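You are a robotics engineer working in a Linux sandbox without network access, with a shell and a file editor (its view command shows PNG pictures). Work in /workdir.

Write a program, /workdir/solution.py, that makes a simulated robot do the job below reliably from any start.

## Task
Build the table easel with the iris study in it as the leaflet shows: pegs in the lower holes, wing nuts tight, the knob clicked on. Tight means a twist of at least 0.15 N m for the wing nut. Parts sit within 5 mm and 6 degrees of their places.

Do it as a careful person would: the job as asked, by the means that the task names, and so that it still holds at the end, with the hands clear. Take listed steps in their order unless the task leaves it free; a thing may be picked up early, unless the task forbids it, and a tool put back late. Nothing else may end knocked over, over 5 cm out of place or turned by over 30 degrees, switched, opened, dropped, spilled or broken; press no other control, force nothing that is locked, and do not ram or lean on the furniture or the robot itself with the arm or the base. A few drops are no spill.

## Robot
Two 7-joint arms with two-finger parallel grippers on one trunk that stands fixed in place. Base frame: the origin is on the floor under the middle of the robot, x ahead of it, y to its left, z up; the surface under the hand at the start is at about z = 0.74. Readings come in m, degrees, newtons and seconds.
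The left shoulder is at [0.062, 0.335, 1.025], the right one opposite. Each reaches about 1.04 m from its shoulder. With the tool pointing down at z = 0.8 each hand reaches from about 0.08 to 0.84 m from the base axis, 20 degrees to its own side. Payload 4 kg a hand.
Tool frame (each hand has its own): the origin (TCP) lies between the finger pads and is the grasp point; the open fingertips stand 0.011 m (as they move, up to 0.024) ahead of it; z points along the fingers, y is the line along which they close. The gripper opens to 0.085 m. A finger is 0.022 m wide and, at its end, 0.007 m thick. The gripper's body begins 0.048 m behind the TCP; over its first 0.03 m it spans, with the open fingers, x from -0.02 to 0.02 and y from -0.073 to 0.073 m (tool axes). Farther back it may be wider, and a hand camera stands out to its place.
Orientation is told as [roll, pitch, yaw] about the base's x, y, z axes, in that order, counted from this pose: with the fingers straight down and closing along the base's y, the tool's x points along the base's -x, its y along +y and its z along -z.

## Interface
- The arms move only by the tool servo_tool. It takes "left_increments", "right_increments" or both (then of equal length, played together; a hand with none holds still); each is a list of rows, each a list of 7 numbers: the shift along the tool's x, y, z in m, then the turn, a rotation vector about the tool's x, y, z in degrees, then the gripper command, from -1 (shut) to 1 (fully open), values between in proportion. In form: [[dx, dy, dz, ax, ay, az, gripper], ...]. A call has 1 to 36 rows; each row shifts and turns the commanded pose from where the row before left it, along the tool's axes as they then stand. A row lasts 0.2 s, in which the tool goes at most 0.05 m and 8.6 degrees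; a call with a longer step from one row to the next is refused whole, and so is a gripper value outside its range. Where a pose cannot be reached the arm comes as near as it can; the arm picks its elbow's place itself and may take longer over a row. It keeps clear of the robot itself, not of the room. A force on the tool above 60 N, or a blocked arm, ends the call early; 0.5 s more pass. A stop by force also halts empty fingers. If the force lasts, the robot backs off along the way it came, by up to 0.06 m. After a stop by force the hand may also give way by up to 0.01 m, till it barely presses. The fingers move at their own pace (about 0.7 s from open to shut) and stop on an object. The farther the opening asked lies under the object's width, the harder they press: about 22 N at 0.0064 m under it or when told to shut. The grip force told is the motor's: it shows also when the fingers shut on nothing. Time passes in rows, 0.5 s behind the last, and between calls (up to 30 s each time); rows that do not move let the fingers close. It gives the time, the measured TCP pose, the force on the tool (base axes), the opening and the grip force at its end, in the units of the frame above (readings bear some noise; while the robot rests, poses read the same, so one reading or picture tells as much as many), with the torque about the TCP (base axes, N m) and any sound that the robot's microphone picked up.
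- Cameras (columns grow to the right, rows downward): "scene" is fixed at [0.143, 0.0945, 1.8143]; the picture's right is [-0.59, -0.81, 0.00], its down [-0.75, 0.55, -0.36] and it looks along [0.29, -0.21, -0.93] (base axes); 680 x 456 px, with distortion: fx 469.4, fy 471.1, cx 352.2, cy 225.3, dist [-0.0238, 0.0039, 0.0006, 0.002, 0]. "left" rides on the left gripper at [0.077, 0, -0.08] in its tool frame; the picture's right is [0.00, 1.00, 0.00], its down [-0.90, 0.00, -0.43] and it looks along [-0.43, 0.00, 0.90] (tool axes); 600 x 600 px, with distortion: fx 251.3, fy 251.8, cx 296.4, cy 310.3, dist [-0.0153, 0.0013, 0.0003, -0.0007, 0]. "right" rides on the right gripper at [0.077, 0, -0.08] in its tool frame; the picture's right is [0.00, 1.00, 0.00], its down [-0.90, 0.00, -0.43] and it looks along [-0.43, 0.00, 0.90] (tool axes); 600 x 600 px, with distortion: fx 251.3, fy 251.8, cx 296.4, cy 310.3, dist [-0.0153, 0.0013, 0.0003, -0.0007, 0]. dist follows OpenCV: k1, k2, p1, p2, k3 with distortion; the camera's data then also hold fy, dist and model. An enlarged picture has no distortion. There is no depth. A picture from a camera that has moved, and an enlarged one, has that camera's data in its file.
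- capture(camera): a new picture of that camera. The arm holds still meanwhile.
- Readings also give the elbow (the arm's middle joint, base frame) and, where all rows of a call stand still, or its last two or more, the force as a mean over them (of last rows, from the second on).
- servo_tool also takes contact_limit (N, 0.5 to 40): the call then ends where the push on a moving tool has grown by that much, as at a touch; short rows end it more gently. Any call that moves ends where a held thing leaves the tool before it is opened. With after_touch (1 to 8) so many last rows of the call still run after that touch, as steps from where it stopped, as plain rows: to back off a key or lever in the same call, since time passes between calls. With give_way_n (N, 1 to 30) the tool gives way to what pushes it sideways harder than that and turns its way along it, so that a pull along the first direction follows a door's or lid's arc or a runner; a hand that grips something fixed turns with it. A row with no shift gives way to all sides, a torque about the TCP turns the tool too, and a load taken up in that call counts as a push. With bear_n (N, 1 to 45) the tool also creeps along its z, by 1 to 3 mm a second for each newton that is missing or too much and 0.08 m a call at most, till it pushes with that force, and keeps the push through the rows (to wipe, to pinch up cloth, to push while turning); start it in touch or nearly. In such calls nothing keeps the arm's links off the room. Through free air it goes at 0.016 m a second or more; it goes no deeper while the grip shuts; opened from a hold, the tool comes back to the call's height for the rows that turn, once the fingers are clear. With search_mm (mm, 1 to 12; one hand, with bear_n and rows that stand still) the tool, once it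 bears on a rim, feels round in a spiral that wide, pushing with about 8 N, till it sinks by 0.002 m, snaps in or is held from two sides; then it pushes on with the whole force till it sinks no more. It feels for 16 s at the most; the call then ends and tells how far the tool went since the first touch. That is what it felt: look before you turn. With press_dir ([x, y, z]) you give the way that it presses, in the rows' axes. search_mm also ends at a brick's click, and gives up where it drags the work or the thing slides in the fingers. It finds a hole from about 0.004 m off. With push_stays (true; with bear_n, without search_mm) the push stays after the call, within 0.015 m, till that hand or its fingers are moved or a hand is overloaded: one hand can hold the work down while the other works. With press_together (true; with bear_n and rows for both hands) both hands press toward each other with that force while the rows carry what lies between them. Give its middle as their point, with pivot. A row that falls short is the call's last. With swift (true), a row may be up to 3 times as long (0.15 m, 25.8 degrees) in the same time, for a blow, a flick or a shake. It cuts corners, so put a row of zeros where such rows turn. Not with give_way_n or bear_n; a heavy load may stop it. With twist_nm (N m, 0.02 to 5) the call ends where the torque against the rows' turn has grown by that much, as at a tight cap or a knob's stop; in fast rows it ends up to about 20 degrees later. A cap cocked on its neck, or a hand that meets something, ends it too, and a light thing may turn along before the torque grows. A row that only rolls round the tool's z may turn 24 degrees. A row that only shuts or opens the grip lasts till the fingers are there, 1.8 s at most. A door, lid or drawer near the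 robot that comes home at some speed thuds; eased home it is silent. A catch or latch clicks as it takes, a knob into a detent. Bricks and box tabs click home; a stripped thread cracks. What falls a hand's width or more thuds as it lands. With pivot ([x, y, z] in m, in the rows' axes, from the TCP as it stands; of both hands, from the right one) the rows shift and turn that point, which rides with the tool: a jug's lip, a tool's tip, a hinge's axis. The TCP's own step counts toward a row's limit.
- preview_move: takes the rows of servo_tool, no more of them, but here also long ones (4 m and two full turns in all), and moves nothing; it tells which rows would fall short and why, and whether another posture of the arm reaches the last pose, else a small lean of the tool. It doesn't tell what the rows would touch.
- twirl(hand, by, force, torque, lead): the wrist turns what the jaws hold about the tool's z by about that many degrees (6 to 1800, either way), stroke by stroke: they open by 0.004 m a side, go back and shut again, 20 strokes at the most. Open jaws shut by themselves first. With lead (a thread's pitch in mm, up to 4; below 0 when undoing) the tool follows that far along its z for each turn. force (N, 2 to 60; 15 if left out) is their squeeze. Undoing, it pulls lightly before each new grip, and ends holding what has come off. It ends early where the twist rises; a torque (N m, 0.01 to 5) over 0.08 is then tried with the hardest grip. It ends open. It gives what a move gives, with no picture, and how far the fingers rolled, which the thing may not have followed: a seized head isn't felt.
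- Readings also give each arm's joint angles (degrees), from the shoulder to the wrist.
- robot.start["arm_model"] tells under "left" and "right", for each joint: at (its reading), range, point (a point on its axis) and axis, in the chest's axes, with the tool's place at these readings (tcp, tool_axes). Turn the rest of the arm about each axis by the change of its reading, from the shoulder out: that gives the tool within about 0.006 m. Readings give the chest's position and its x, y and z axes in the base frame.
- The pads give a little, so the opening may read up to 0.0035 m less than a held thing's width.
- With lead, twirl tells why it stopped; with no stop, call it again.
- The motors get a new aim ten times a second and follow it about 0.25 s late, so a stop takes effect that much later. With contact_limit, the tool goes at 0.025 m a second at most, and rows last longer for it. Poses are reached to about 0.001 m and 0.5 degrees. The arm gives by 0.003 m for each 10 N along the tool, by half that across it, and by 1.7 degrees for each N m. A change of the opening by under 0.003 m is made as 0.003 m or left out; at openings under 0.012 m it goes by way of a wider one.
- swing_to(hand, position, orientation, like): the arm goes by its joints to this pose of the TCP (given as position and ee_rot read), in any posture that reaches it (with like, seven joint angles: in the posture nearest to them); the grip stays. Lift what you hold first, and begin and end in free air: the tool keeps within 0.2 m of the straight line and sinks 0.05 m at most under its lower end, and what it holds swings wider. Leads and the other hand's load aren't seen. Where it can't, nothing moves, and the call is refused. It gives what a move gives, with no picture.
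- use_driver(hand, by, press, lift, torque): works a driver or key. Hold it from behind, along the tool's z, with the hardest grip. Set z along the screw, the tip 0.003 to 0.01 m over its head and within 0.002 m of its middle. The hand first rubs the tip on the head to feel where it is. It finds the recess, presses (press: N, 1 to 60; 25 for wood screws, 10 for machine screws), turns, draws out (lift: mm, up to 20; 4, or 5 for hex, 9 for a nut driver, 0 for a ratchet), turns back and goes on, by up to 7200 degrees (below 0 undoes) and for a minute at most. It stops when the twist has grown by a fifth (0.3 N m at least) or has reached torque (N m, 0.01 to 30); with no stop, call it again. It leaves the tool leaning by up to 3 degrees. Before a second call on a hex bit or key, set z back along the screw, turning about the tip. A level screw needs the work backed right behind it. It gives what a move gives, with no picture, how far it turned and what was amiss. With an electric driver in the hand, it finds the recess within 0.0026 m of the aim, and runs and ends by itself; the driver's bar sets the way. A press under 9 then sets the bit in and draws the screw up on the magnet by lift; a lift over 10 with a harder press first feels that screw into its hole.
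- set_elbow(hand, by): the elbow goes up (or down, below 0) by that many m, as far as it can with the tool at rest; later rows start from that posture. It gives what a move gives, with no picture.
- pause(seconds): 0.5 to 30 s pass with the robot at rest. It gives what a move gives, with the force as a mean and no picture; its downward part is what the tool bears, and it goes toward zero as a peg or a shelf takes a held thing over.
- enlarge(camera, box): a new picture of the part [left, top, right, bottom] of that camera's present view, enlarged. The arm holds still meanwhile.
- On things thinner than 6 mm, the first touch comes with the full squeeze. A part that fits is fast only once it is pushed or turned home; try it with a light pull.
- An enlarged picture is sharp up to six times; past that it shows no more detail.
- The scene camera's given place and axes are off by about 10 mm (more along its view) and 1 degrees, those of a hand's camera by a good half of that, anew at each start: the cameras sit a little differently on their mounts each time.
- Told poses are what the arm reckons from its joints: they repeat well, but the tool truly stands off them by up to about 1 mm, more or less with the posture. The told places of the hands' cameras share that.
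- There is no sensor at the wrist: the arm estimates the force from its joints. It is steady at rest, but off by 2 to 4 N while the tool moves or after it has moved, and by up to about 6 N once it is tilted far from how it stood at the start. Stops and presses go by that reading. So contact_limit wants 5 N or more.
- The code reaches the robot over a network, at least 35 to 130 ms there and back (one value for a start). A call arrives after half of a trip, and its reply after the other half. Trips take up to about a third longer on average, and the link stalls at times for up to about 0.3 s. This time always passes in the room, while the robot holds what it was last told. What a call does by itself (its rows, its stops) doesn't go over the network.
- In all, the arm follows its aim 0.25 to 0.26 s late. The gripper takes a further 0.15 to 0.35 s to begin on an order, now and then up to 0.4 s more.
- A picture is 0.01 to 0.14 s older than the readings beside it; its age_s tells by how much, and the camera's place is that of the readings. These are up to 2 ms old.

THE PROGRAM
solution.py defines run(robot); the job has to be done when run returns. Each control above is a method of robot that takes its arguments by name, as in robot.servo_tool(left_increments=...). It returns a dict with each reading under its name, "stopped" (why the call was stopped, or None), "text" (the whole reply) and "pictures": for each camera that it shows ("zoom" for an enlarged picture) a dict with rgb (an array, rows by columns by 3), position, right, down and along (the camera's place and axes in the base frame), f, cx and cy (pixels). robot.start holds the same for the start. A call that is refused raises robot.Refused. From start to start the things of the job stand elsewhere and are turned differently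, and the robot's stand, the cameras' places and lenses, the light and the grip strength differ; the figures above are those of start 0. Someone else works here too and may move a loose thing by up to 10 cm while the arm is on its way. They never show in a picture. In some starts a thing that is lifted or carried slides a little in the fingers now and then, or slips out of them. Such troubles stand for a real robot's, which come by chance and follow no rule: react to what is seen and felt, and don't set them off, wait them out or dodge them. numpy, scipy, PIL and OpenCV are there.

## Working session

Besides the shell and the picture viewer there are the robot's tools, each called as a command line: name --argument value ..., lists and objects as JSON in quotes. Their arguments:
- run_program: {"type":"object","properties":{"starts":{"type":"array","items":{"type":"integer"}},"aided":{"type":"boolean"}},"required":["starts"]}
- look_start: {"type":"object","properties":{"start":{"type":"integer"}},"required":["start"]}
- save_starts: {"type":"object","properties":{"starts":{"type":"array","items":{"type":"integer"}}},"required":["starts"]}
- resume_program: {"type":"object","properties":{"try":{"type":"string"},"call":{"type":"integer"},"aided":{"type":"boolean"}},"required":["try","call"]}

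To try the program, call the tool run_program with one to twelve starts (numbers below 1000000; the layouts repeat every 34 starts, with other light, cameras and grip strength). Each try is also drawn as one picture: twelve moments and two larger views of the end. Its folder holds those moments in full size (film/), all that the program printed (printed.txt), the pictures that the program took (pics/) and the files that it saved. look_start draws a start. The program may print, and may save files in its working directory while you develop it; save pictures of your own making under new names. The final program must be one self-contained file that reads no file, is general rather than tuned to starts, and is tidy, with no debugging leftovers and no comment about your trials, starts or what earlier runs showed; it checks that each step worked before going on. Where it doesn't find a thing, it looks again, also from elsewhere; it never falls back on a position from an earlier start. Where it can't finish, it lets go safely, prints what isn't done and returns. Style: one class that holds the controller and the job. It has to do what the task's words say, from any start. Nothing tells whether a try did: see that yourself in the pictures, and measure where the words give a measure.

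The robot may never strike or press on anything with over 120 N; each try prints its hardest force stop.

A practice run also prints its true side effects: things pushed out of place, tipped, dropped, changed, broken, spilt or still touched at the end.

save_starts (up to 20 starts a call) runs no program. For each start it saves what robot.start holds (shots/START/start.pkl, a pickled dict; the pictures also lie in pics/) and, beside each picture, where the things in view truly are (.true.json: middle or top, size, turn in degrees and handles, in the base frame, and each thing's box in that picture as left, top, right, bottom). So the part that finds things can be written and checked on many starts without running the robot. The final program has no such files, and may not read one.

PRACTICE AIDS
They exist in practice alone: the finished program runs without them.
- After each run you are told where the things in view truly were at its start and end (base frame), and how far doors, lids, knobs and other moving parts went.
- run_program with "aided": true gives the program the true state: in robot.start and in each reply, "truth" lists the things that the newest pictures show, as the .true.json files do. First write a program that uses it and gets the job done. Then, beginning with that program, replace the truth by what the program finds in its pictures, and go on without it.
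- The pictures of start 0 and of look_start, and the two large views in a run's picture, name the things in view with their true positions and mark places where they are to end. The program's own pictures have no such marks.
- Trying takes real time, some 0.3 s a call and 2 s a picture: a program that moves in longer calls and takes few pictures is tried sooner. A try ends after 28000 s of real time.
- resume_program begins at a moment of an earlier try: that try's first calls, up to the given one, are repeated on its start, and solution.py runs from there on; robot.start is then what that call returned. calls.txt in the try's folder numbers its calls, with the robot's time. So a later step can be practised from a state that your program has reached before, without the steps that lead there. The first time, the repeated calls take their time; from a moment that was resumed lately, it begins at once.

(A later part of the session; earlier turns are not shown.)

View /tmp/m.png

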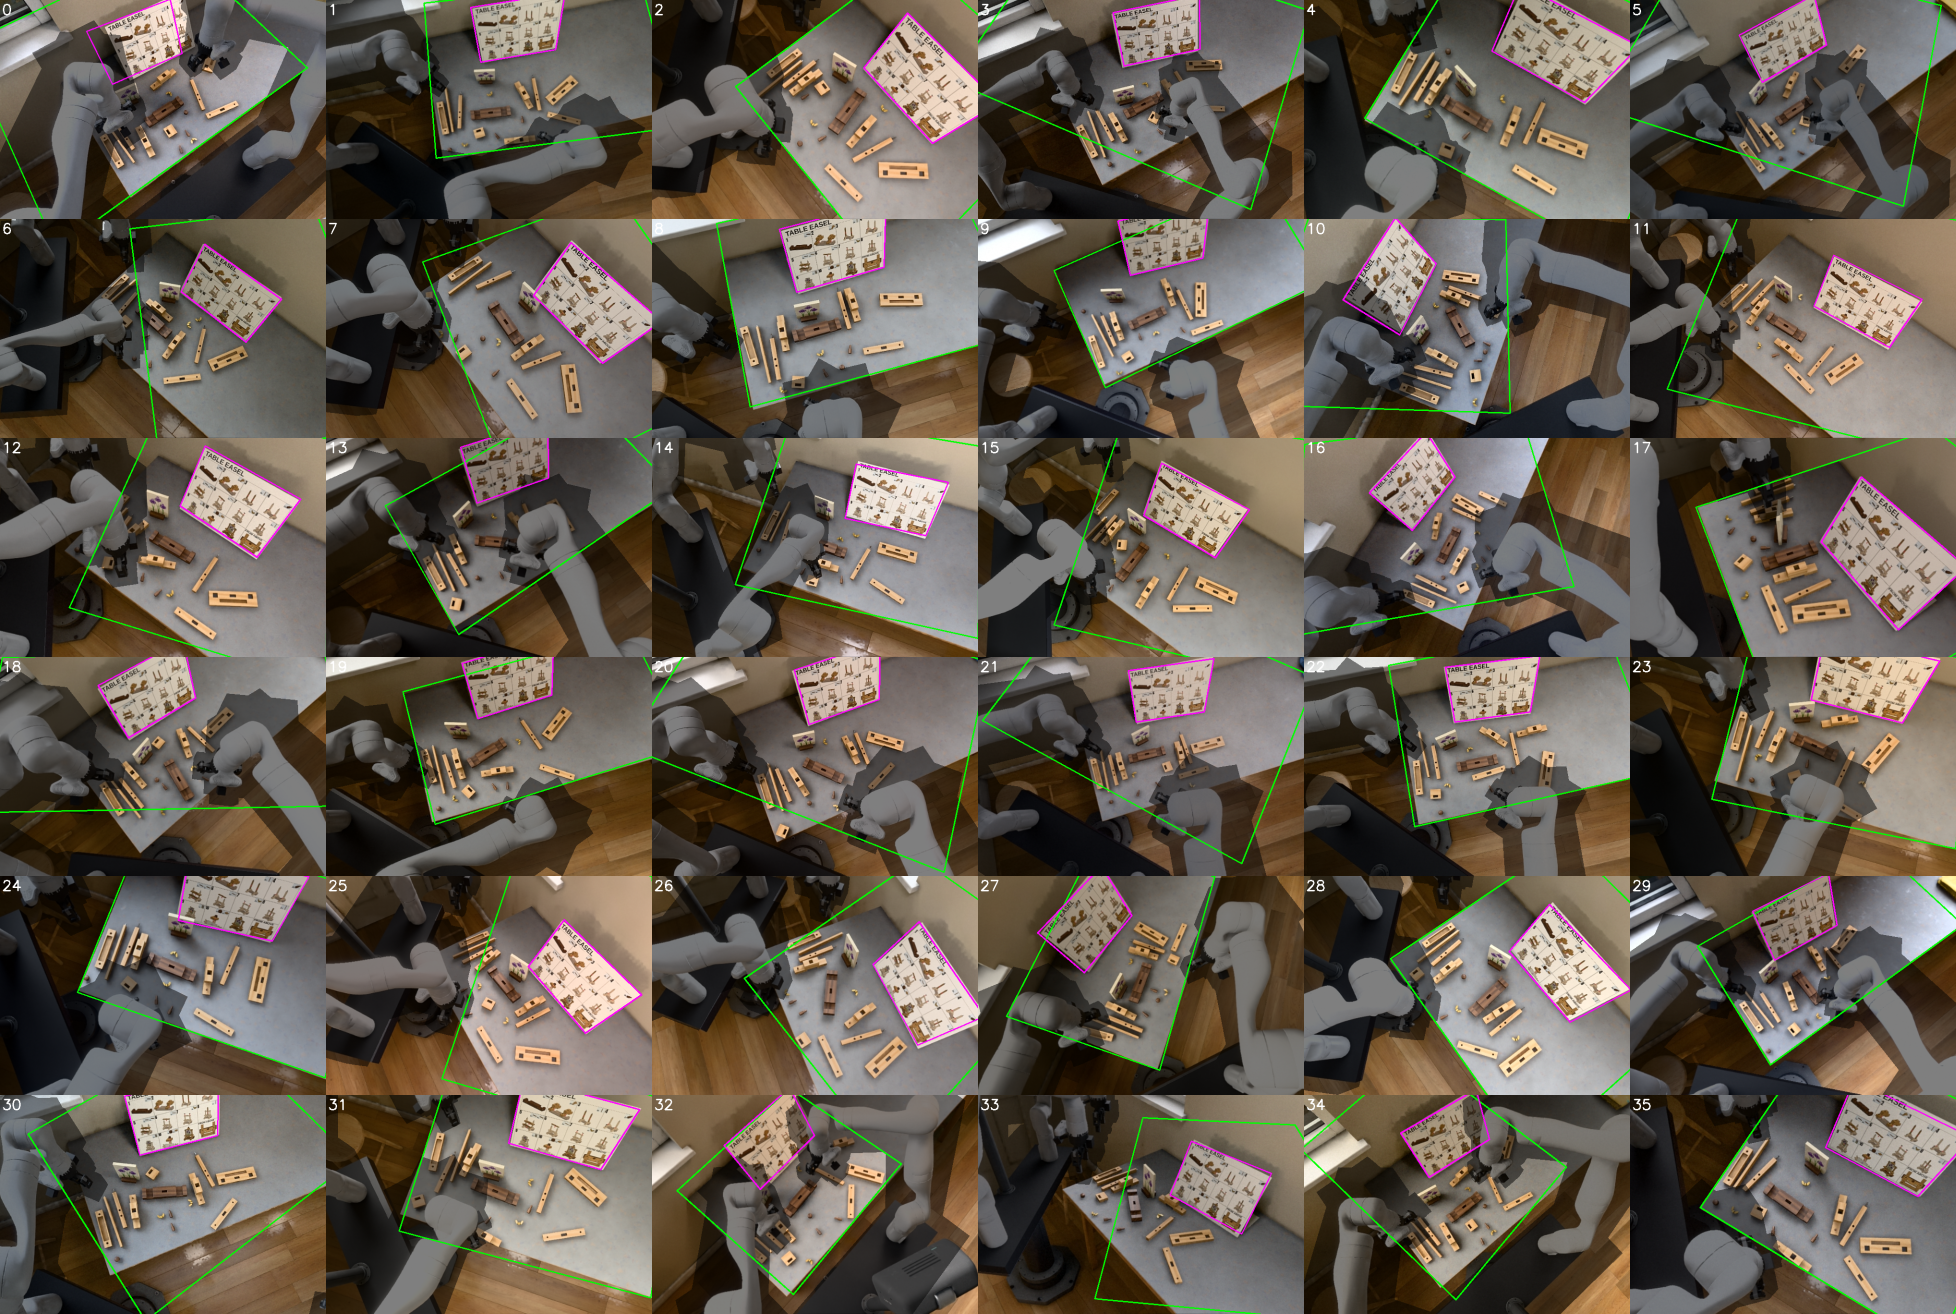

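```bash
cd /workdir; ls -la . src dev; wc -l src/* dev/*.py; cat build.sh
```

```text
.:
total 124
drwxr-xr-x  8 agent agent  4096 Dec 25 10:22 .
drwxr-xr-x 22 root  root   4096 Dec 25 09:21 ..
-rwxr-xr-x  1 agent agent   187 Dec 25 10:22 build.sh
drwxr-xr-x  2 agent agent  4096 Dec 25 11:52 dev
drwxr-xr-x  2 agent agent  4096 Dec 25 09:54 pics
drwxr-xr-x 41 agent agent  4096 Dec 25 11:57 runs
drwxr-xr-x 38 agent agent  4096 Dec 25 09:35 shots
-rw-r--r--  1 agent agent 84408 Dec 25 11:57 solution.py
drwxr-xr-x  2 agent agent  4096 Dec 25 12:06 src
drwxr-xr-x  3 agent agent  4096 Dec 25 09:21 start0

dev:
total 92
drwxr-xr-x 2 agent agent  4096 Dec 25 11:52 .
drwxr-xr-x 8 agent agent  4096 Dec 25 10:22 ..
-rw-r--r-- 1 agent agent  2830 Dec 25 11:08 aid.py
-rw-r--r-- 1 agent agent  3097 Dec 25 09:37 base.py
-rw-r--r-- 1 agent agent  3409 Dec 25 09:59 exp1.py
-rw-r--r-- 1 agent agent   858 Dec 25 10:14 exp2.py
-rw-r--r-- 1 agent agent 13038 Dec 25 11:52 lab.py
-rw-r--r-- 1 agent agent   329 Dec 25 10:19 load.py
-rw-r--r-- 1 agent agent  8437 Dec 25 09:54 meas.pkl
-rw-r--r-- 1 agent agent  1444 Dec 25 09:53 measure.py
-rw-r--r-- 1 agent agent  4244 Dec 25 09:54 measure2.py
-rw-r--r-- 1 agent agent   607 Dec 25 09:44 mont.py
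-rw-r--r-- 1 agent agent  1618 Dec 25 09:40 plotlay.py
-rw-r--r-- 1 agent agent  2877 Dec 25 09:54 shapes_p.py
-rw-r--r-- 1 agent agent  1489 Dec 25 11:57 t1.py
-rw-r--r-- 1 agent agent  1338 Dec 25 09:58 t_arm.py
-rw-r--r-- 1 agent agent   241 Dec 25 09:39 truth.py

src:
total 100
drwxr-xr-x 2 agent agent  4096 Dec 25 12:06 .
drwxr-xr-x 8 agent agent  4096 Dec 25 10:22 ..
-rw-r--r-- 1 agent agent  7435 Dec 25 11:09 a_geom.py
-rw-r--r-- 1 agent agent 10306 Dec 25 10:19 b_arm.py
-rw-r--r-- 1 agent agent 10137 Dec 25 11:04 c_vision.py
-rw-r--r-- 1 agent agent 10266 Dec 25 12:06 d_parts.py
-rw-r--r-- 1 agent agent  7168 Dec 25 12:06 e_find.py
-rw-r--r-- 1 agent agent  1504 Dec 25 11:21 m_class.py
-rw-r--r-- 1 agent agent  7295 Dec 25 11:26 n_move.py
-rw-r--r-- 1 agent agent 11808 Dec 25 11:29 o_plan.py
-rw-r--r-- 1 agent agent  4313 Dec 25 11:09 p_look.py
-rw-r--r-- 1 agent agent  4140 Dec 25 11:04 q_calib.py
   189 src/a_geom.py
   188 src/b_arm.py
   182 src/c_vision.py
   160 src/d_parts.py
   134 src/e_find.py
    38 src/m_class.py
   137 src/n_move.py
   188 src/o_plan.py
    72 src/p_look.py
    68 src/q_calib.py
    51 dev/aid.py
    61 dev/base.py
    50 dev/exp1.py
    13 dev/exp2.py
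   188 dev/lab.py
     7 dev/load.py
    29 dev/measure.py
    71 dev/measure2.py
     9 dev/mont.py
    28 dev/plotlay.py
    27 dev/shapes_p.py
    30 dev/t1.py
    24 dev/t_arm.py
     7 dev/truth.py
  1951 total
#!/bin/bash
# usage: build.sh [dev files...]
cd /workdir; cat src/[a-z]_*.py "$@" > solution.py; python3 -c "import ast;ast.parse(open('/workdir/solution.py').read())"; wc -l solution.py
```

```bash
cd /workdir; cat src/a_geom.py src/b_arm.py src/c_vision.py
```

```text
"""Builds the table easel with the iris study in it, step by step as the leaflet shows.

Every part is known by its shape. The shapes are fitted to the pictures to tell where the
parts lie, how they sit in the fingers and where they have to go. Poses are 4 x 4 matrices,
lengths are in metres (in the drawings of the parts in millimetres), angles in degrees.
"""
import itertools
from types import SimpleNamespace as Record

import cv2
import numpy as np
from scipy import ndimage
from scipy.spatial.transform import Rotation

MM = 0.001
UP = np.array([0.0, 0.0, 1.0])


# ---------------------------------------------------------------- poses

def unit(v):
    v = np.asarray(v, float)
    return v / np.maximum(np.linalg.norm(v, axis=-1, keepdims=True), 1e-12)


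def frame(rotation=None, position=(0, 0, 0)):
    pose = np.eye(4)
    if rotation is not None:
        pose[:3, :3] = rotation
    pose[:3, 3] = position
    return pose


def shift(x=0.0, y=0.0, z=0.0):
    return frame(None, (x, y, z))


def turn(axis, angle):
    axis = np.eye(3)['xyz'.index(axis)] if isinstance(axis, str) else unit(axis)
    return frame(cv2.Rodrigues(axis * np.radians(angle))[0])


def nudge(six):
    """The pose of a small shift and a rotation vector (radians)."""
    return frame(cv2.Rodrigues(np.asarray(six[3:], float))[0], six[:3])


def inverse(pose):
    return frame(pose[:3, :3].T, -pose[:3, :3].T @ pose[:3, 3])


def rigid(pose):
    """The pose, rid of rounding errors."""
    return frame(Rotation.from_matrix(pose[:3, :3]).as_matrix(), pose[:3, 3])


def apply(pose, points):
    return np.asarray(points, float) @ pose[:3, :3].T + pose[:3, 3]


def rotation_vector(rotation):
    return Rotation.from_matrix(rotation).as_rotvec()


def apart(a, b):
    """Distance and angle between two poses."""
    return (float(np.linalg.norm(a[:3, 3] - b[:3, 3])),
            float(np.degrees(np.linalg.norm(rotation_vector(a[:3, :3].T @ b[:3, :3])))))


def between(a, b, share):
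    spin = rotation_vector(a[:3, :3].T @ b[:3, :3]) * share
    return frame(a[:3, :3] @ cv2.Rodrigues(spin)[0], a[:3, 3] + share * (b[:3, 3] - a[:3, 3]))


def moved(pose, offset):
    return frame(pose[:3, :3], pose[:3, 3] + offset)


def about(point, motion):
    """The motion, carried out about a point."""
    return shift(*point) @ motion @ shift(*(-np.asarray(point)))


def heading(v):
    return float(np.degrees(np.arctan2(v[1], v[0])))


FINGERS_DOWN = np.diag([-1.0, 1.0, -1.0])


def pose_from_reading(position, angles):
    return frame(Rotation.from_euler('xyz', angles, degrees=True).as_matrix() @ FINGERS_DOWN, position)


def angles_of(pose):
    m = pose[:3, :3] @ FINGERS_DOWN
    pitch = np.arctan2(-m[2, 0], np.hypot(m[0, 0], m[1, 0]))
    if np.hypot(m[0, 0], m[1, 0]) < 1e-6:
        return np.degrees([0.0, pitch, np.arctan2(-m[0, 1], m[1, 1])]).tolist()
    return np.degrees([np.arctan2(m[2, 1], m[2, 2]), pitch, np.arctan2(m[1, 0], m[0, 0])]).tolist()


# ---------------------------------------------------------------- shapes

def block(x, y, z):
    """A box by its extents in mm; a single number is a width about the middle."""
    return np.array([(-e / 2, e / 2) if np.isscalar(e) else e for e in (x, y, z)], float) * MM


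def carve(blocks, cuts):
    """The solid boxes and the edges (start, end, two face normals, convex) of blocks less cuts."""
    grid = [np.unique(np.round([b[a] for b in (*blocks, *cuts)], 9)) for a in range(3)]
    middles = np.stack(np.meshgrid(*[(g[1:] + g[:-1]) / 2 for g in grid], indexing='ij'), -1)
    filled = np.zeros(middles.shape[:3], bool)
    for group, value in ((blocks, True), (cuts, False)):
        for b in group:
            filled[((middles > b[:, 0]) & (middles < b[:, 1])).all(-1)] = value
    edges = []
    for a in range(3):
        b, c = (a + 1) % 3, (a + 2) % 3
        cells = np.pad(filled.transpose(a, b, c), ((0, 0), (1, 1), (1, 1)))
        for j, k in itertools.product(range(len(grid[b])), range(len(grid[c]))):
            at = 0
            for quad, run in itertools.groupby(tuple(q.ravel()) for q in cells[:, j:j + 2, k:k + 2]):
                length = len(list(run))
                if sum(quad) % 2:
                    convex = sum(quad) == 1
                    odd = np.array(divmod(quad.index(convex), 2)) * 2 - 1
                    ends = np.zeros((2, 3))
                    ends[:, a], ends[:, b], ends[:, c] = grid[a][[at, at + length]], grid[b][j], grid[c][k]
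                    sign = -1 if convex else 1
                    edges.append((*ends, sign * odd[0] * np.eye(3)[b], sign * odd[1] * np.eye(3)[c], convex))
                at += length
    solids, left = [], filled.copy()
    while left.any():
        low = np.argwhere(left)[0]
        high = low + 1
        for a, grow in itertools.product((2, 1, 0), (1, -1)):
            while True:
                trial = np.array([low, high])
                trial[int(grow > 0), a] += grow
                if trial.min() < 0 or trial[1, a] > filled.shape[a] or not filled[tuple(map(slice, *trial))].all():
                    break
                low, high = trial
        left[tuple(map(slice, low, high))] = False
        solids.append([(grid[a][low[a]], grid[a][high[a]]) for a in range(3)])
    return [np.array(s) for s in solids], edges


def ring(centre, axis, radius, cap, hole=False, convex=True, sides=32):
    """The edges of a circle (mm) about an axis; cap tells which way its flat face looks."""
    e = np.roll(np.eye(3), -axis, 0)
    angles = np.arange(2 * sides + 1) * np.pi / sides
    out = np.cos(angles)[:, None] * e[1] + np.sin(angles)[:, None] * e[2]
    points = (np.array(centre) + out * radius / np.cos(np.pi / sides)) * MM
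    return [(points[i], points[i + 2], cap * e[0], out[i + 1] * (-1 if hole else 1), convex)
            for i in range(0, 2 * sides, 2)]


def plate(outline, thickness):
    """The edges of a counter-clockwise outline in the x-z plane (mm) that is so thick along y."""
    edges = []
    for (x0, z0), (x1, z1) in zip(outline, outline[1:]):
        out = unit([z1 - z0, 0, x0 - x1])
        for side in (-1, 1):
            y = side * thickness / 2
            edges.append((np.array([x0, y, z0]) * MM, np.array([x1, y, z1]) * MM, np.array([0, side, 0]), out, True))
    return edges


def shape(blocks=(), cuts=(), rods=(), lines=(), extra=(), fillet=0.0):
    """A shape of carved blocks, upright rods (x, y, from z, to z, radius), more edges and more boxes."""
    solids, edges = carve(blocks, cuts) if blocks else ([], [])
    radii = [fillet * MM * e[4] for e in edges] + [0.0] * len(lines)
    edges = edges + list(lines)
    rods = np.array(rods, float).reshape(-1, 5) * MM
    around = [np.array([(x - r, x + r), (y - r, y + r), (z0, z1)]) for x, y, z0, z1, r in rods]
    inside = [b.mean(1, keepdims=True) + (b - b.mean(1, keepdims=True)) * [[0.72], [0.72], [1]] for b in around]
    hull = np.array([*blocks, *around, *extra])
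    start, end, first, second, convex = (np.array([e[i] for e in edges]) for i in range(5))
    bounds = np.stack([hull[:, :, 0].min(0), hull[:, :, 1].max(0)], 1)
    return Record(start=start, end=end, first=first.astype(float), second=second.astype(float), convex=convex,
                  radius=np.array(radii), rods=rods, solids=np.array(solids + inside), hull=hull,
                  bounds=bounds, middle=bounds.mean(1))


def corners(box):
    return np.array(list(itertools.product(*box)))


# ---------------------------------------------------------------- the arms

def spins(axis, angles):
    """Rotation matrices about y or z, for an array of angles in radians."""
    c, s, zero, one = np.cos(angles), np.sin(angles), np.zeros_like(angles), np.ones_like(angles)
    rows = (c, zero, s, zero, one, zero, -s, zero, c) if axis == 'y' else (c, -s, zero, s, c, zero, zero, zero, one)
    return np.stack(rows, -1).reshape(np.shape(angles) + (3, 3))


def make_arm(model, chest):
    """The arm's measures when it stands straight up, its joints turning about z and y by turns."""
    back, points, axes = np.eye(4), [], []
    for at, point, axis in zip(model['at'], model['point'], model['axis']):
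        points.append(apply(back, point))
        axes.append(back[:3, :3] @ axis)
        back = about(points[-1], turn(axes[-1], -at)) @ back
    tool = back @ frame(np.array(model['tool_axes']).T, model['tcp'])
    tool[:3, :3] = np.round(tool[:3, :3])
    return Record(shoulder=chest + (points[0][0], points[0][1], points[1][2]), range=np.array(model['range'], float),
                  signs=np.sign([a[2 - i % 2] for i, a in enumerate(axes)]), tool=tool[:3, :3],
                  offsets=(points[2][1] - points[0][1], points[4][1] - points[2][1]),
                  lengths=(points[3][2] - points[1][2], points[5][2] - points[3][2], tool[2, 3] - points[5][2]))


def forward(arm, joints):
    """Tool poses, elbows and wrists for an array of joint angles."""
    q = np.radians(np.asarray(joints, float) * arm.signs)
    upper = spins('z', q[..., 0]) @ spins('y', q[..., 1])
    rolled = upper @ spins('z', q[..., 2])
    fore = rolled @ spins('y', q[..., 3])
    hand = fore @ spins('z', q[..., 4]) @ spins('y', q[..., 5]) @ spins('z', q[..., 6])
    elbow = arm.shoulder + upper @ (0, arm.offsets[0], arm.lengths[0])
    wrist = elbow + rolled[..., 1] * arm.offsets[1] + fore[..., 2] * arm.lengths[1]
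    pose = np.zeros(q.shape[:-1] + (4, 4))
    pose[..., :3, :3], pose[..., :3, 3], pose[..., 3, 3] = hand @ arm.tool, wrist + hand[..., 2] * arm.lengths[2], 1
    return pose, elbow, wrist


ARM_ROLLS = np.arange(-120.0, 121.0, 20.0)


def postures(arm, poses, rolls=ARM_ROLLS):
    """Joint angles [pose, posture, joint] for each roll of the upper arm and both ways of the wrist; NaN if none."""
    (a, b), (upper, fore, hand) = arm.offsets, arm.lengths
    to = (poses[:, :3, 3] - poses[:, :3, 2] * hand - arm.shoulder)[:, None]
    q3 = np.radians(rolls * arm.signs[2])[None] + np.zeros((len(poses), 1))
    c3, s3 = np.cos(q3), np.sin(q3)
    with np.errstate(invalid='ignore'):
        rest = (to ** 2).sum(2) - a * a - b * b - upper ** 2 - fore ** 2 - 2 * a * b * c3
        q4 = np.arctan2(a * s3, upper) + arm.signs[3] * np.arccos(rest / (2 * fore * np.hypot(upper, a * s3)))
        x, y = fore * np.sin(q4) * c3 - b * s3, a + fore * np.sin(q4) * s3 + b * c3
        z = upper + fore * np.cos(q4)
        q2 = np.arccos(to[..., 2] / np.hypot(x, z)) - np.arctan2(x, z)
    q1 = np.arctan2(to[..., 1], to[..., 0]) - np.arctan2(y, np.cos(q2) * x + np.sin(q2) * z)
    base = spins('z', q1) @ spins('y', q2) @ spins('z', q3) @ spins('y', q4)
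    m = base.swapaxes(-1, -2) @ (poses[:, None, :3, :3] @ arm.tool.T)
    q5, q7 = np.arctan2(m[..., 1, 2], m[..., 0, 2]), np.arctan2(m[..., 2, 1], -m[..., 2, 0])
    q6 = np.arccos(np.clip(m[..., 2, 2], -1, 1))
    q = np.concatenate([np.stack([q1, q2, q3, q4, q5, q6, q7], -1),
                        np.stack([q1, q2, q3, q4, q5 + np.pi, -q6, q7 + np.pi], -1)], 1)
    return (np.degrees(q) * arm.signs + 180) % 360 - 180


def strain(arm, joints):
    """What a posture costs: little with the elbow up and the joints far from their ends, infinite beyond them."""
    q = np.nan_to_num(joints)
    room = np.minimum(q - arm.range[:, 0], arm.range[:, 1] - q)
    swing, lift = (np.radians(q[..., i] * arm.signs[i]) for i in (0, 1))
    inward = -arm.lengths[0] * np.sin(lift) * np.sin(swing) * np.sign(arm.shoulder[1])
    cost = ((np.maximum(25 - room, 0) / 20) ** 2).sum(-1) + (np.maximum(35 - q[..., 3], 0) / 20) ** 2
    cost += (np.maximum(25 - np.abs(q[..., 5]), 0) / 15) ** 2 + (np.maximum(15 - np.abs(q[..., 1]), 0) / 15) ** 2
    cost += (q[..., 2] / 110) ** 2 + 0.3 * (q[..., 5] < 0) + (np.maximum(inward - 0.22, 0) / 0.1) ** 2
    cost += (np.maximum(0.08 - arm.lengths[0] * np.cos(lift), 0) / 0.1) ** 2
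    usable = np.isfinite(joints).all(-1) & (room > 4).all(-1) & (q[..., 3] > 12) & (np.abs(q[..., 0]) < 130)
    return np.where(usable, cost, np.inf)


def track(arm, joints, poses):
    """The joint angles along the poses when the joints move as little as they can; None where they can't follow."""
    path = []
    for pose in poses:
        for _ in range(8):
            tools = forward(arm, joints + np.vstack([np.zeros(7), 0.01 * np.eye(7)]))[0]
            tools = np.concatenate([tools, pose[None]])
            spin = tools[1:, :3, :3] @ tools[0, :3, :3].T
            change = np.hstack([tools[1:, :3, 3] - tools[0, :3, 3],
                                0.15 * (spin[:, [2, 0, 1], [1, 2, 0]] - spin[:, [1, 2, 0], [2, 0, 1]])])
            if np.linalg.norm(change[7]) < 0.001:
                break
            slope = change[:7].T / 0.01
            joints = joints + slope.T @ np.linalg.solve(slope @ slope.T + 2e-8 * np.eye(6), change[7])
        else:
            return None
        if (joints < arm.range[:, 0] + 2).any() or (joints > arm.range[:, 1] - 2).any():
            return None
        path.append(joints)


def straight(start, end, pace=0.04, spin=7.5):
    """Poses on the straight way from one pose to another, so many metres and degrees apart at the most."""
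    distance, angle = apart(start, end)
    count = int(max(np.ceil(distance / pace - 1e-6), np.ceil(angle / spin - 1e-6), 1))
    return [between(start, end, (i + 1) / count) for i in range(count)]


def by_joints(arm, start, end):
    """Joint angles on the straight way between two postures, so close that the tool takes one row for each."""
    tools = forward(arm, np.linspace(start, end, 41))[0]
    cosines = (np.einsum('nij,nij->n', tools[1:, :3, :3], tools[:-1, :3, :3]) - 1) / 2
    rows = np.maximum(np.linalg.norm(np.diff(tools[:, :3, 3], axis=0), axis=1) / 0.045,
                      np.degrees(np.arccos(np.clip(cosines, -1, 1))) / 8)
    rows = np.cumsum(np.append(0, np.maximum(rows, np.abs(end - start).max() / 40 / 12) + 1e-6))
    shares = np.interp(np.linspace(0, rows[-1], int(rows[-1]) + 2)[1:], rows, np.linspace(0, 1, 41))
    return start + shares[:, None] * (end - start)


# ---------------------------------------------------------------- keeping clear

def fingertip(opening):
    """How far the fingertips stand ahead of the TCP."""
    return 0.0243 - 0.057 + np.sqrt(0.057 ** 2 - (opening / 2 - 0.005) ** 2)


def hand_boxes(opening, wider=0.0):
    """The hand in its tool frame: the pads, the fingers' backs, knuckles and links, the body, camera and wrist.

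    The fingers' boxes also hold them when they are opened so much wider.
    """
    inner, outer = opening / 2 / MM, (opening + wider) / 2 / MM
    tip, root = fingertip(opening) / MM, fingertip(opening + wider) / MM - 38
    finger = [(22, (inner, outer + 7), (root, tip)), (17, (inner + 7, outer + 14), (root, tip - 6)),
              (40, (inner + 1, outer + 34), (root - 20, tip - 38)),
              (40, (min(inner + 1, 20), 71 + outer / 7), (-93, -39))]
    return np.array([block(x, sorted((side * y[0], side * y[1])), z) for x, y, z in finger for side in (-1, 1)]
                    + [block(46, 88, (-104, -45)), block(82, 82, (-255, -98)), block((-59, -30), 40, (-126, -80)),
                       block((60, 105), 40, (-122, -76)), block((35, 70), 18, (-132, -98)),
                       block((30, 83), 96, (-177, -133)), block(110, 110, (-365, -255))])


def placed(boxes, poses):
    """Boxes at each of the poses as [pose, box, 5, 3]: three axes, the middle and the half sizes."""
    poses = np.reshape(poses, (-1, 4, 4))
    out = np.empty((len(poses), boxes.shape[-3], 5, 3))
    out[:, :, :3] = poses[:, None, :3, :3].swapaxes(-1, -2)
    out[:, :, 3] = boxes.mean(-1) @ poses[:, :3, :3].swapaxes(-1, -2) + poses[:, None, :3, 3]
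    out[:, :, 4] = (boxes[..., 1] - boxes[..., 0]) / 2
    return out


def link_boxes(arm, joints):
    """Boxes round the upper arm and the forearm, for each posture."""
    _, elbow, wrist = forward(arm, np.reshape(joints, (-1, 7)))
    ends = [np.broadcast_to(arm.shoulder, elbow.shape), elbow, wrist]
    out = np.empty((len(elbow), 2, 5, 3))
    for i, radius in enumerate((0.06, 0.052)):
        along = unit(ends[i + 1] - ends[i])
        side = unit(np.cross(along, (0.01, 0.02, 1.0)))
        out[:, i, 0], out[:, i, 1], out[:, i, 2] = side, np.cross(along, side), along
        out[:, i, 3], out[:, i, 4] = (ends[i] + ends[i + 1]) / 2 + 0.02 * along, radius
        out[:, i, 4, 2] = np.linalg.norm(ends[i + 1] - ends[i], axis=1) / 2 + 0.03
    return out


def clearance(movers, fixed, far=0.05):
    """For each set of moving boxes, a lower bound of its distance to the fixed boxes; below 0 where they overlap."""
    least = np.full(len(movers), far)
    if not len(fixed) or not len(movers):
        return least
    radius = np.linalg.norm(movers[..., 4, :], axis=-1)
    local = (movers[..., 3, :].reshape(-1, 3) @ fixed[:, :3].reshape(-1, 3).T).reshape(radius.shape + (-1, 3))
    outside = np.maximum(np.abs(local - np.einsum('nij,nj->ni', fixed[:, :3], fixed[:, 3])) - fixed[:, 4], 0)
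    k, m, n = np.nonzero((outside ** 2).sum(-1) < (radius[..., None] + far) ** 2)
    a, b = movers[k, m], fixed[n]
    axes = np.concatenate([a[:, :3], b[:, :3], np.cross(a[:, :3, None], b[:, None, :3]).reshape(-1, 9, 3)], 1)
    length = np.linalg.norm(axes, axis=2)
    gap = np.abs(axes @ (a[:, 3] - b[:, 3])[..., None])
    for box in (a, b):
        gap = gap - np.abs(axes @ box[:, :3].swapaxes(1, 2)) @ box[:, 4, :, None]
    np.minimum.at(least, k, np.where(length > 1e-3, gap[..., 0] / np.maximum(length, 1e-3), -1).max(1, initial=-1))
    return least


def lowest(movers):
    """The height of the lowest corner of each set of boxes."""
    return (movers[..., 3, 2] - (np.abs(movers[..., :3, 2]) * movers[..., 4, :]).sum(-1)).min(-1)


# ---------------------------------------------------------------- pictures

def make_view(picture, camera):
    """A picture without distortion, with its camera's told pose."""
    image = picture['rgb']
    f, centre = float(picture['f']), np.array([picture['cx'], picture['cy']], float)
    if picture.get('dist') is not None:
        lens = np.array([[f, 0, centre[0]], [0, picture.get('fy', f), centre[1]], [0, 0, 1]])
        ideal = np.array([[f, 0, centre[0]], [0, f, centre[1]], [0, 0, 1]])
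        image = cv2.undistort(image, lens, np.asarray(picture['dist'], float), None, ideal)
    axes = np.stack([picture['right'], picture['down'], picture['along']], 1)
    told = frame(Rotation.from_matrix(axes).as_matrix(), picture['position'])
    return Record(camera=camera, image=image, f=f, centre=centre, told=told, pose=told,
                  size=np.array(image.shape[1::-1]), blockers=[])


def pixels(view, seen):
    """Pixels of points that are given in the camera's frame."""
    return view.centre + view.f * seen[..., :2] / np.maximum(seen[..., 2:], 1e-3)


def project(view, points):
    return pixels(view, apply(inverse(view.pose), points))


def on_plane(view, uv, height):
    uv = np.asarray(uv, float)
    rays = np.concatenate([(uv - view.centre) / view.f, np.ones(uv.shape[:-1] + (1,))], -1) @ view.pose[:3, :3].T
    return view.pose[:3, 3] + rays * ((height - view.pose[2, 3]) / np.minimum(rays[..., 2:], -1e-6))


def hidden(points, eye, boxes, slack):
    """Whether any of the boxes, made smaller by slack, lies between each point and the eye."""
    if not len(boxes) or not len(points):
        return np.zeros(len(points), bool)
    way = eye - points
    way = np.where(np.abs(way) < 1e-9, 1e-9, way)[:, None]
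    a = (boxes[:, :, 0] + slack - points[:, None]) / way
    b = (boxes[:, :, 1] - slack - points[:, None]) / way
    enter, leave = np.minimum(a, b).max(2), np.maximum(a, b).min(2)
    return ((enter < leave) & (leave > 0) & (enter < 1)).any(1)


def edge_table(form, eye):
    """The shape's edges and the outlines of its rods as seen from the eye, fillets allowed for."""
    start, end, first, second = form.start, form.end, form.first, form.second
    sight = unit(eye - (start + end) / 2)
    a, b = (first * sight).sum(1), (second * sight).sum(1)
    facing = np.where(form.convex, np.maximum(a, b) > 0.03, np.minimum(a, b) > 0.03)
    outline = form.convex & (np.minimum(a, b) <= 0)
    out = unit(np.cross(end - start, sight))
    out *= np.sign((out * (first + second)).sum(1))[:, None]
    offset = form.radius[:, None] * (np.where(outline[:, None], out, unit(first + second)) - first - second)
    start, end = start + offset, end + offset
    for x, y, z0, z1, radius in form.rods:
        to = (eye - (x, y, 0)) * (1, 1, 0)
        near = min(radius / max(np.linalg.norm(to), 1e-6), 1.0)
        for side in (-1, 1):
            normal = near * unit(to) + side * np.sqrt(1 - near ** 2) * np.cross(UP, unit(to))
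            start = np.vstack([start, (x, y, z0) + radius * normal])
            end = np.vstack([end, (x, y, z1) + radius * normal])
            facing, outline, out = np.append(facing, near < 0.5), np.append(outline, True), np.vstack([out, normal])
    return start, end, facing, outline, out


def edge_samples(view, form, pose, others=(), gap=7.0):
    """Points on the edges of a shape that the view shows; others are (boxes, pose, slack) in the way."""
    to_camera = inverse(view.pose) @ pose
    eye = inverse(to_camera)[:3, 3]
    start, end, facing, outline, out = edge_table(form, eye)
    depth = np.maximum(np.minimum(apply(to_camera, start)[:, 2], apply(to_camera, end)[:, 2]), 0.05)
    across = np.linalg.norm(np.cross(end - start, unit(eye - (start + end) / 2)), axis=1)
    spread = np.cumsum(np.minimum(view.f * across / depth / gap, 150) * facing)
    count = np.diff(np.floor(spread + 0.5), prepend=0).astype(int)
    edge = np.repeat(np.arange(len(start)), count)
    share = (np.arange(len(edge)) - np.repeat(np.cumsum(count) - count, count) + 0.5) / np.maximum(count[edge], 1)
    points = start[edge] + share[:, None] * (end - start)[edge]
    seen = apply(to_camera, points)
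    uv = pixels(view, seen)
    keep = (seen[:, 2] > 0.02) & (uv > 4).all(1) & (uv < view.size - 5).all(1)
    keep[keep] = ~hidden(points[keep] + 0.0015 * unit(eye - points[keep]), eye, form.solids,
                         0.0001 + 0.4 * form.radius.max())
    for boxes, place, slack in (*others, *view.blockers):
        into = inverse(place) @ pose
        keep[keep] = ~hidden(apply(into, points[keep]), apply(into, eye), boxes, slack)
    edge, points, uv = edge[keep], points[keep], uv[keep]
    along = unit(pixels(view, apply(to_camera, points + 1e-4 * unit(end - start)[edge])) - uv)
    normal = along[:, ::-1] * (1, -1)
    normal *= np.where(((pixels(view, apply(to_camera, points + 1e-4 * out[edge])) - uv) * normal).sum(1) < 0,
                       -1, 1)[:, None]
    return Record(points=points, uv=uv, normal=normal, edge=edge, share=share[keep], outline=outline[edge])


def slopes(view):
    """The picture's gradients along its columns and rows, with the dark tones stretched."""
    if not hasattr(view, 'slopes'):
        image = cv2.GaussianBlur(view.image.astype(np.float32), (0, 0), 0.7)
        image = 255 * ((image + 12) / 267) ** 0.75
        view.slopes = [cv2.Scharr(image, cv2.CV_32F, *d, scale=1 / 32) for d in ((1, 0), (0, 1))]
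    return view.slopes


def edge_profiles(view, samples, reach):
    """How strong an edge the picture shows at each step across each sample."""
    steps = np.arange(-reach - 1, reach + 2)
    along = samples.normal[:, ::-1] * (-1, 1)
    total = np.zeros((2, len(along), len(steps), 3), np.float32)
    for side in (-1.5, 0, 1.5):
        at = ((samples.uv + side * along)[:, None] + steps[:, None] * samples.normal[:, None]).astype(np.float32)
        for k, slope in enumerate(slopes(view)):
            total[k] += cv2.remap(slope, at[..., 0], at[..., 1], cv2.INTER_LINEAR) / 3
    across, lengthwise = (np.linalg.norm(total[0] * d[:, None, :1] + total[1] * d[:, None, 1:], axis=2)
                          for d in (samples.normal, along))
    return steps, across, lengthwise


def edge_matches(view, samples, reach, keep=3):
    """For each sample the offsets and strengths of the best picture edges within reach pixels."""
    steps, across, lengthwise = edge_profiles(view, samples, reach)
    before, here, after = across[:, :-2], across[:, 1:-1], across[:, 2:]
    peak = (here > before) & (here >= after) & (here > 2.5) & (here > 2 * lengthwise[:, 1:-1])
    offset = steps[1:-1] + 0.5 * (before - after) / np.minimum(before - 2 * here + after, -1e-6) * peak
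    strength = peak * here / (here + 8)
    best = np.argsort(-strength * np.exp(-0.5 * (offset / reach) ** 2), 1)[:, :keep]
    return np.take_along_axis(offset, best, 1), np.take_along_axis(strength, best, 1)


def fit(arrange, spread, reaches, others=lambda key, view: ()):
    """Fits numbers with the given spreads (or covariance), so that the shapes' edges lie on the pictures' edges.

    arrange(numbers) lists (key, view, camera pose, shape, pose). reaches are the search widths,
    in pixels, of the rounds. The result holds the numbers, their uncertainty and, for each
    listed sight, the number of samples and the share of them that found an edge.
    """
    spread = np.linalg.cholesky(spread) if np.ndim(spread) == 2 else np.diag(spread)
    numbers, information, support = np.zeros(len(spread)), np.eye(len(spread)), []

    def in_camera(x):
        return [inverse(camera) @ pose for _, _, camera, _, pose in arrange(spread @ x)]

    for reach in reaches:
        sights, now = arrange(spread @ numbers), in_camera(numbers)
        probes = [in_camera(numbers + 1e-3 * e) for e in np.eye(len(spread))]
        rows, offsets, strengths, weights, owners = [], [], [], [], []
        for i, (key, view, camera, form, pose) in enumerate(sights):
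            view.pose = camera
            samples = edge_samples(view, form, pose, others(key, view))
            if len(samples.uv) < 6:
                continue
            row = np.zeros((len(samples.uv), len(spread)))
            for k, probe in enumerate(probes):
                if np.abs(probe[i] - now[i]).max() > 1e-13:
                    row[:, k] = ((pixels(view, apply(probe[i], samples.points)) - samples.uv)
                                 * samples.normal).sum(1) / 1e-3
            offset, strength = edge_matches(view, samples, int(np.ceil(reach)))
            rows.append(row)
            offsets.append(offset)
            strengths.append(strength)
            weights.append(1 / (1 + np.bincount(samples.edge)[samples.edge] / 8))
            owners.append(np.full(len(row), i))
        if not rows:
            support = [(0, 0.0)] * len(sights)
            break
        rows, offsets, strengths, weights, owners = map(np.concatenate, (rows, offsets, strengths, weights, owners))
        step = np.zeros(len(spread))
        for width in np.maximum(reach * np.array([0.6, 0.45, 0.35, 0.25, 0.2, 0.2]), 0.7):
            miss = offsets - (rows @ step)[:, None]
            belief = strengths / (1 + (miss / width) ** 2) ** 2
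            pick = belief.argmax(1)[:, None]
            weight = weights * np.take_along_axis(belief, pick, 1)[:, 0] / width ** 2
            information = rows.T @ (rows * weight[:, None]) + np.eye(len(spread))
            step = np.linalg.solve(information, rows.T @ (weight * np.take_along_axis(offsets, pick, 1)[:, 0]) - numbers)
        numbers = numbers + step
        found = ((np.abs(offsets - (rows @ step)[:, None]) < 1.5) & (strengths > 0)).any(1)
        support = [(int((owners == i).sum()), float(found[owners == i].mean()) if (owners == i).any() else 0.0)
                   for i in range(len(sights))]
    cover = spread @ np.linalg.inv(information) @ spread.T
    count = sum(n for n, _ in support)
    return Record(numbers=spread @ numbers, cover=cover, error=np.sqrt(np.diag(cover)), support=support, count=count,
                  share=sum(n * s for n, s in support) / max(count, 1))
```

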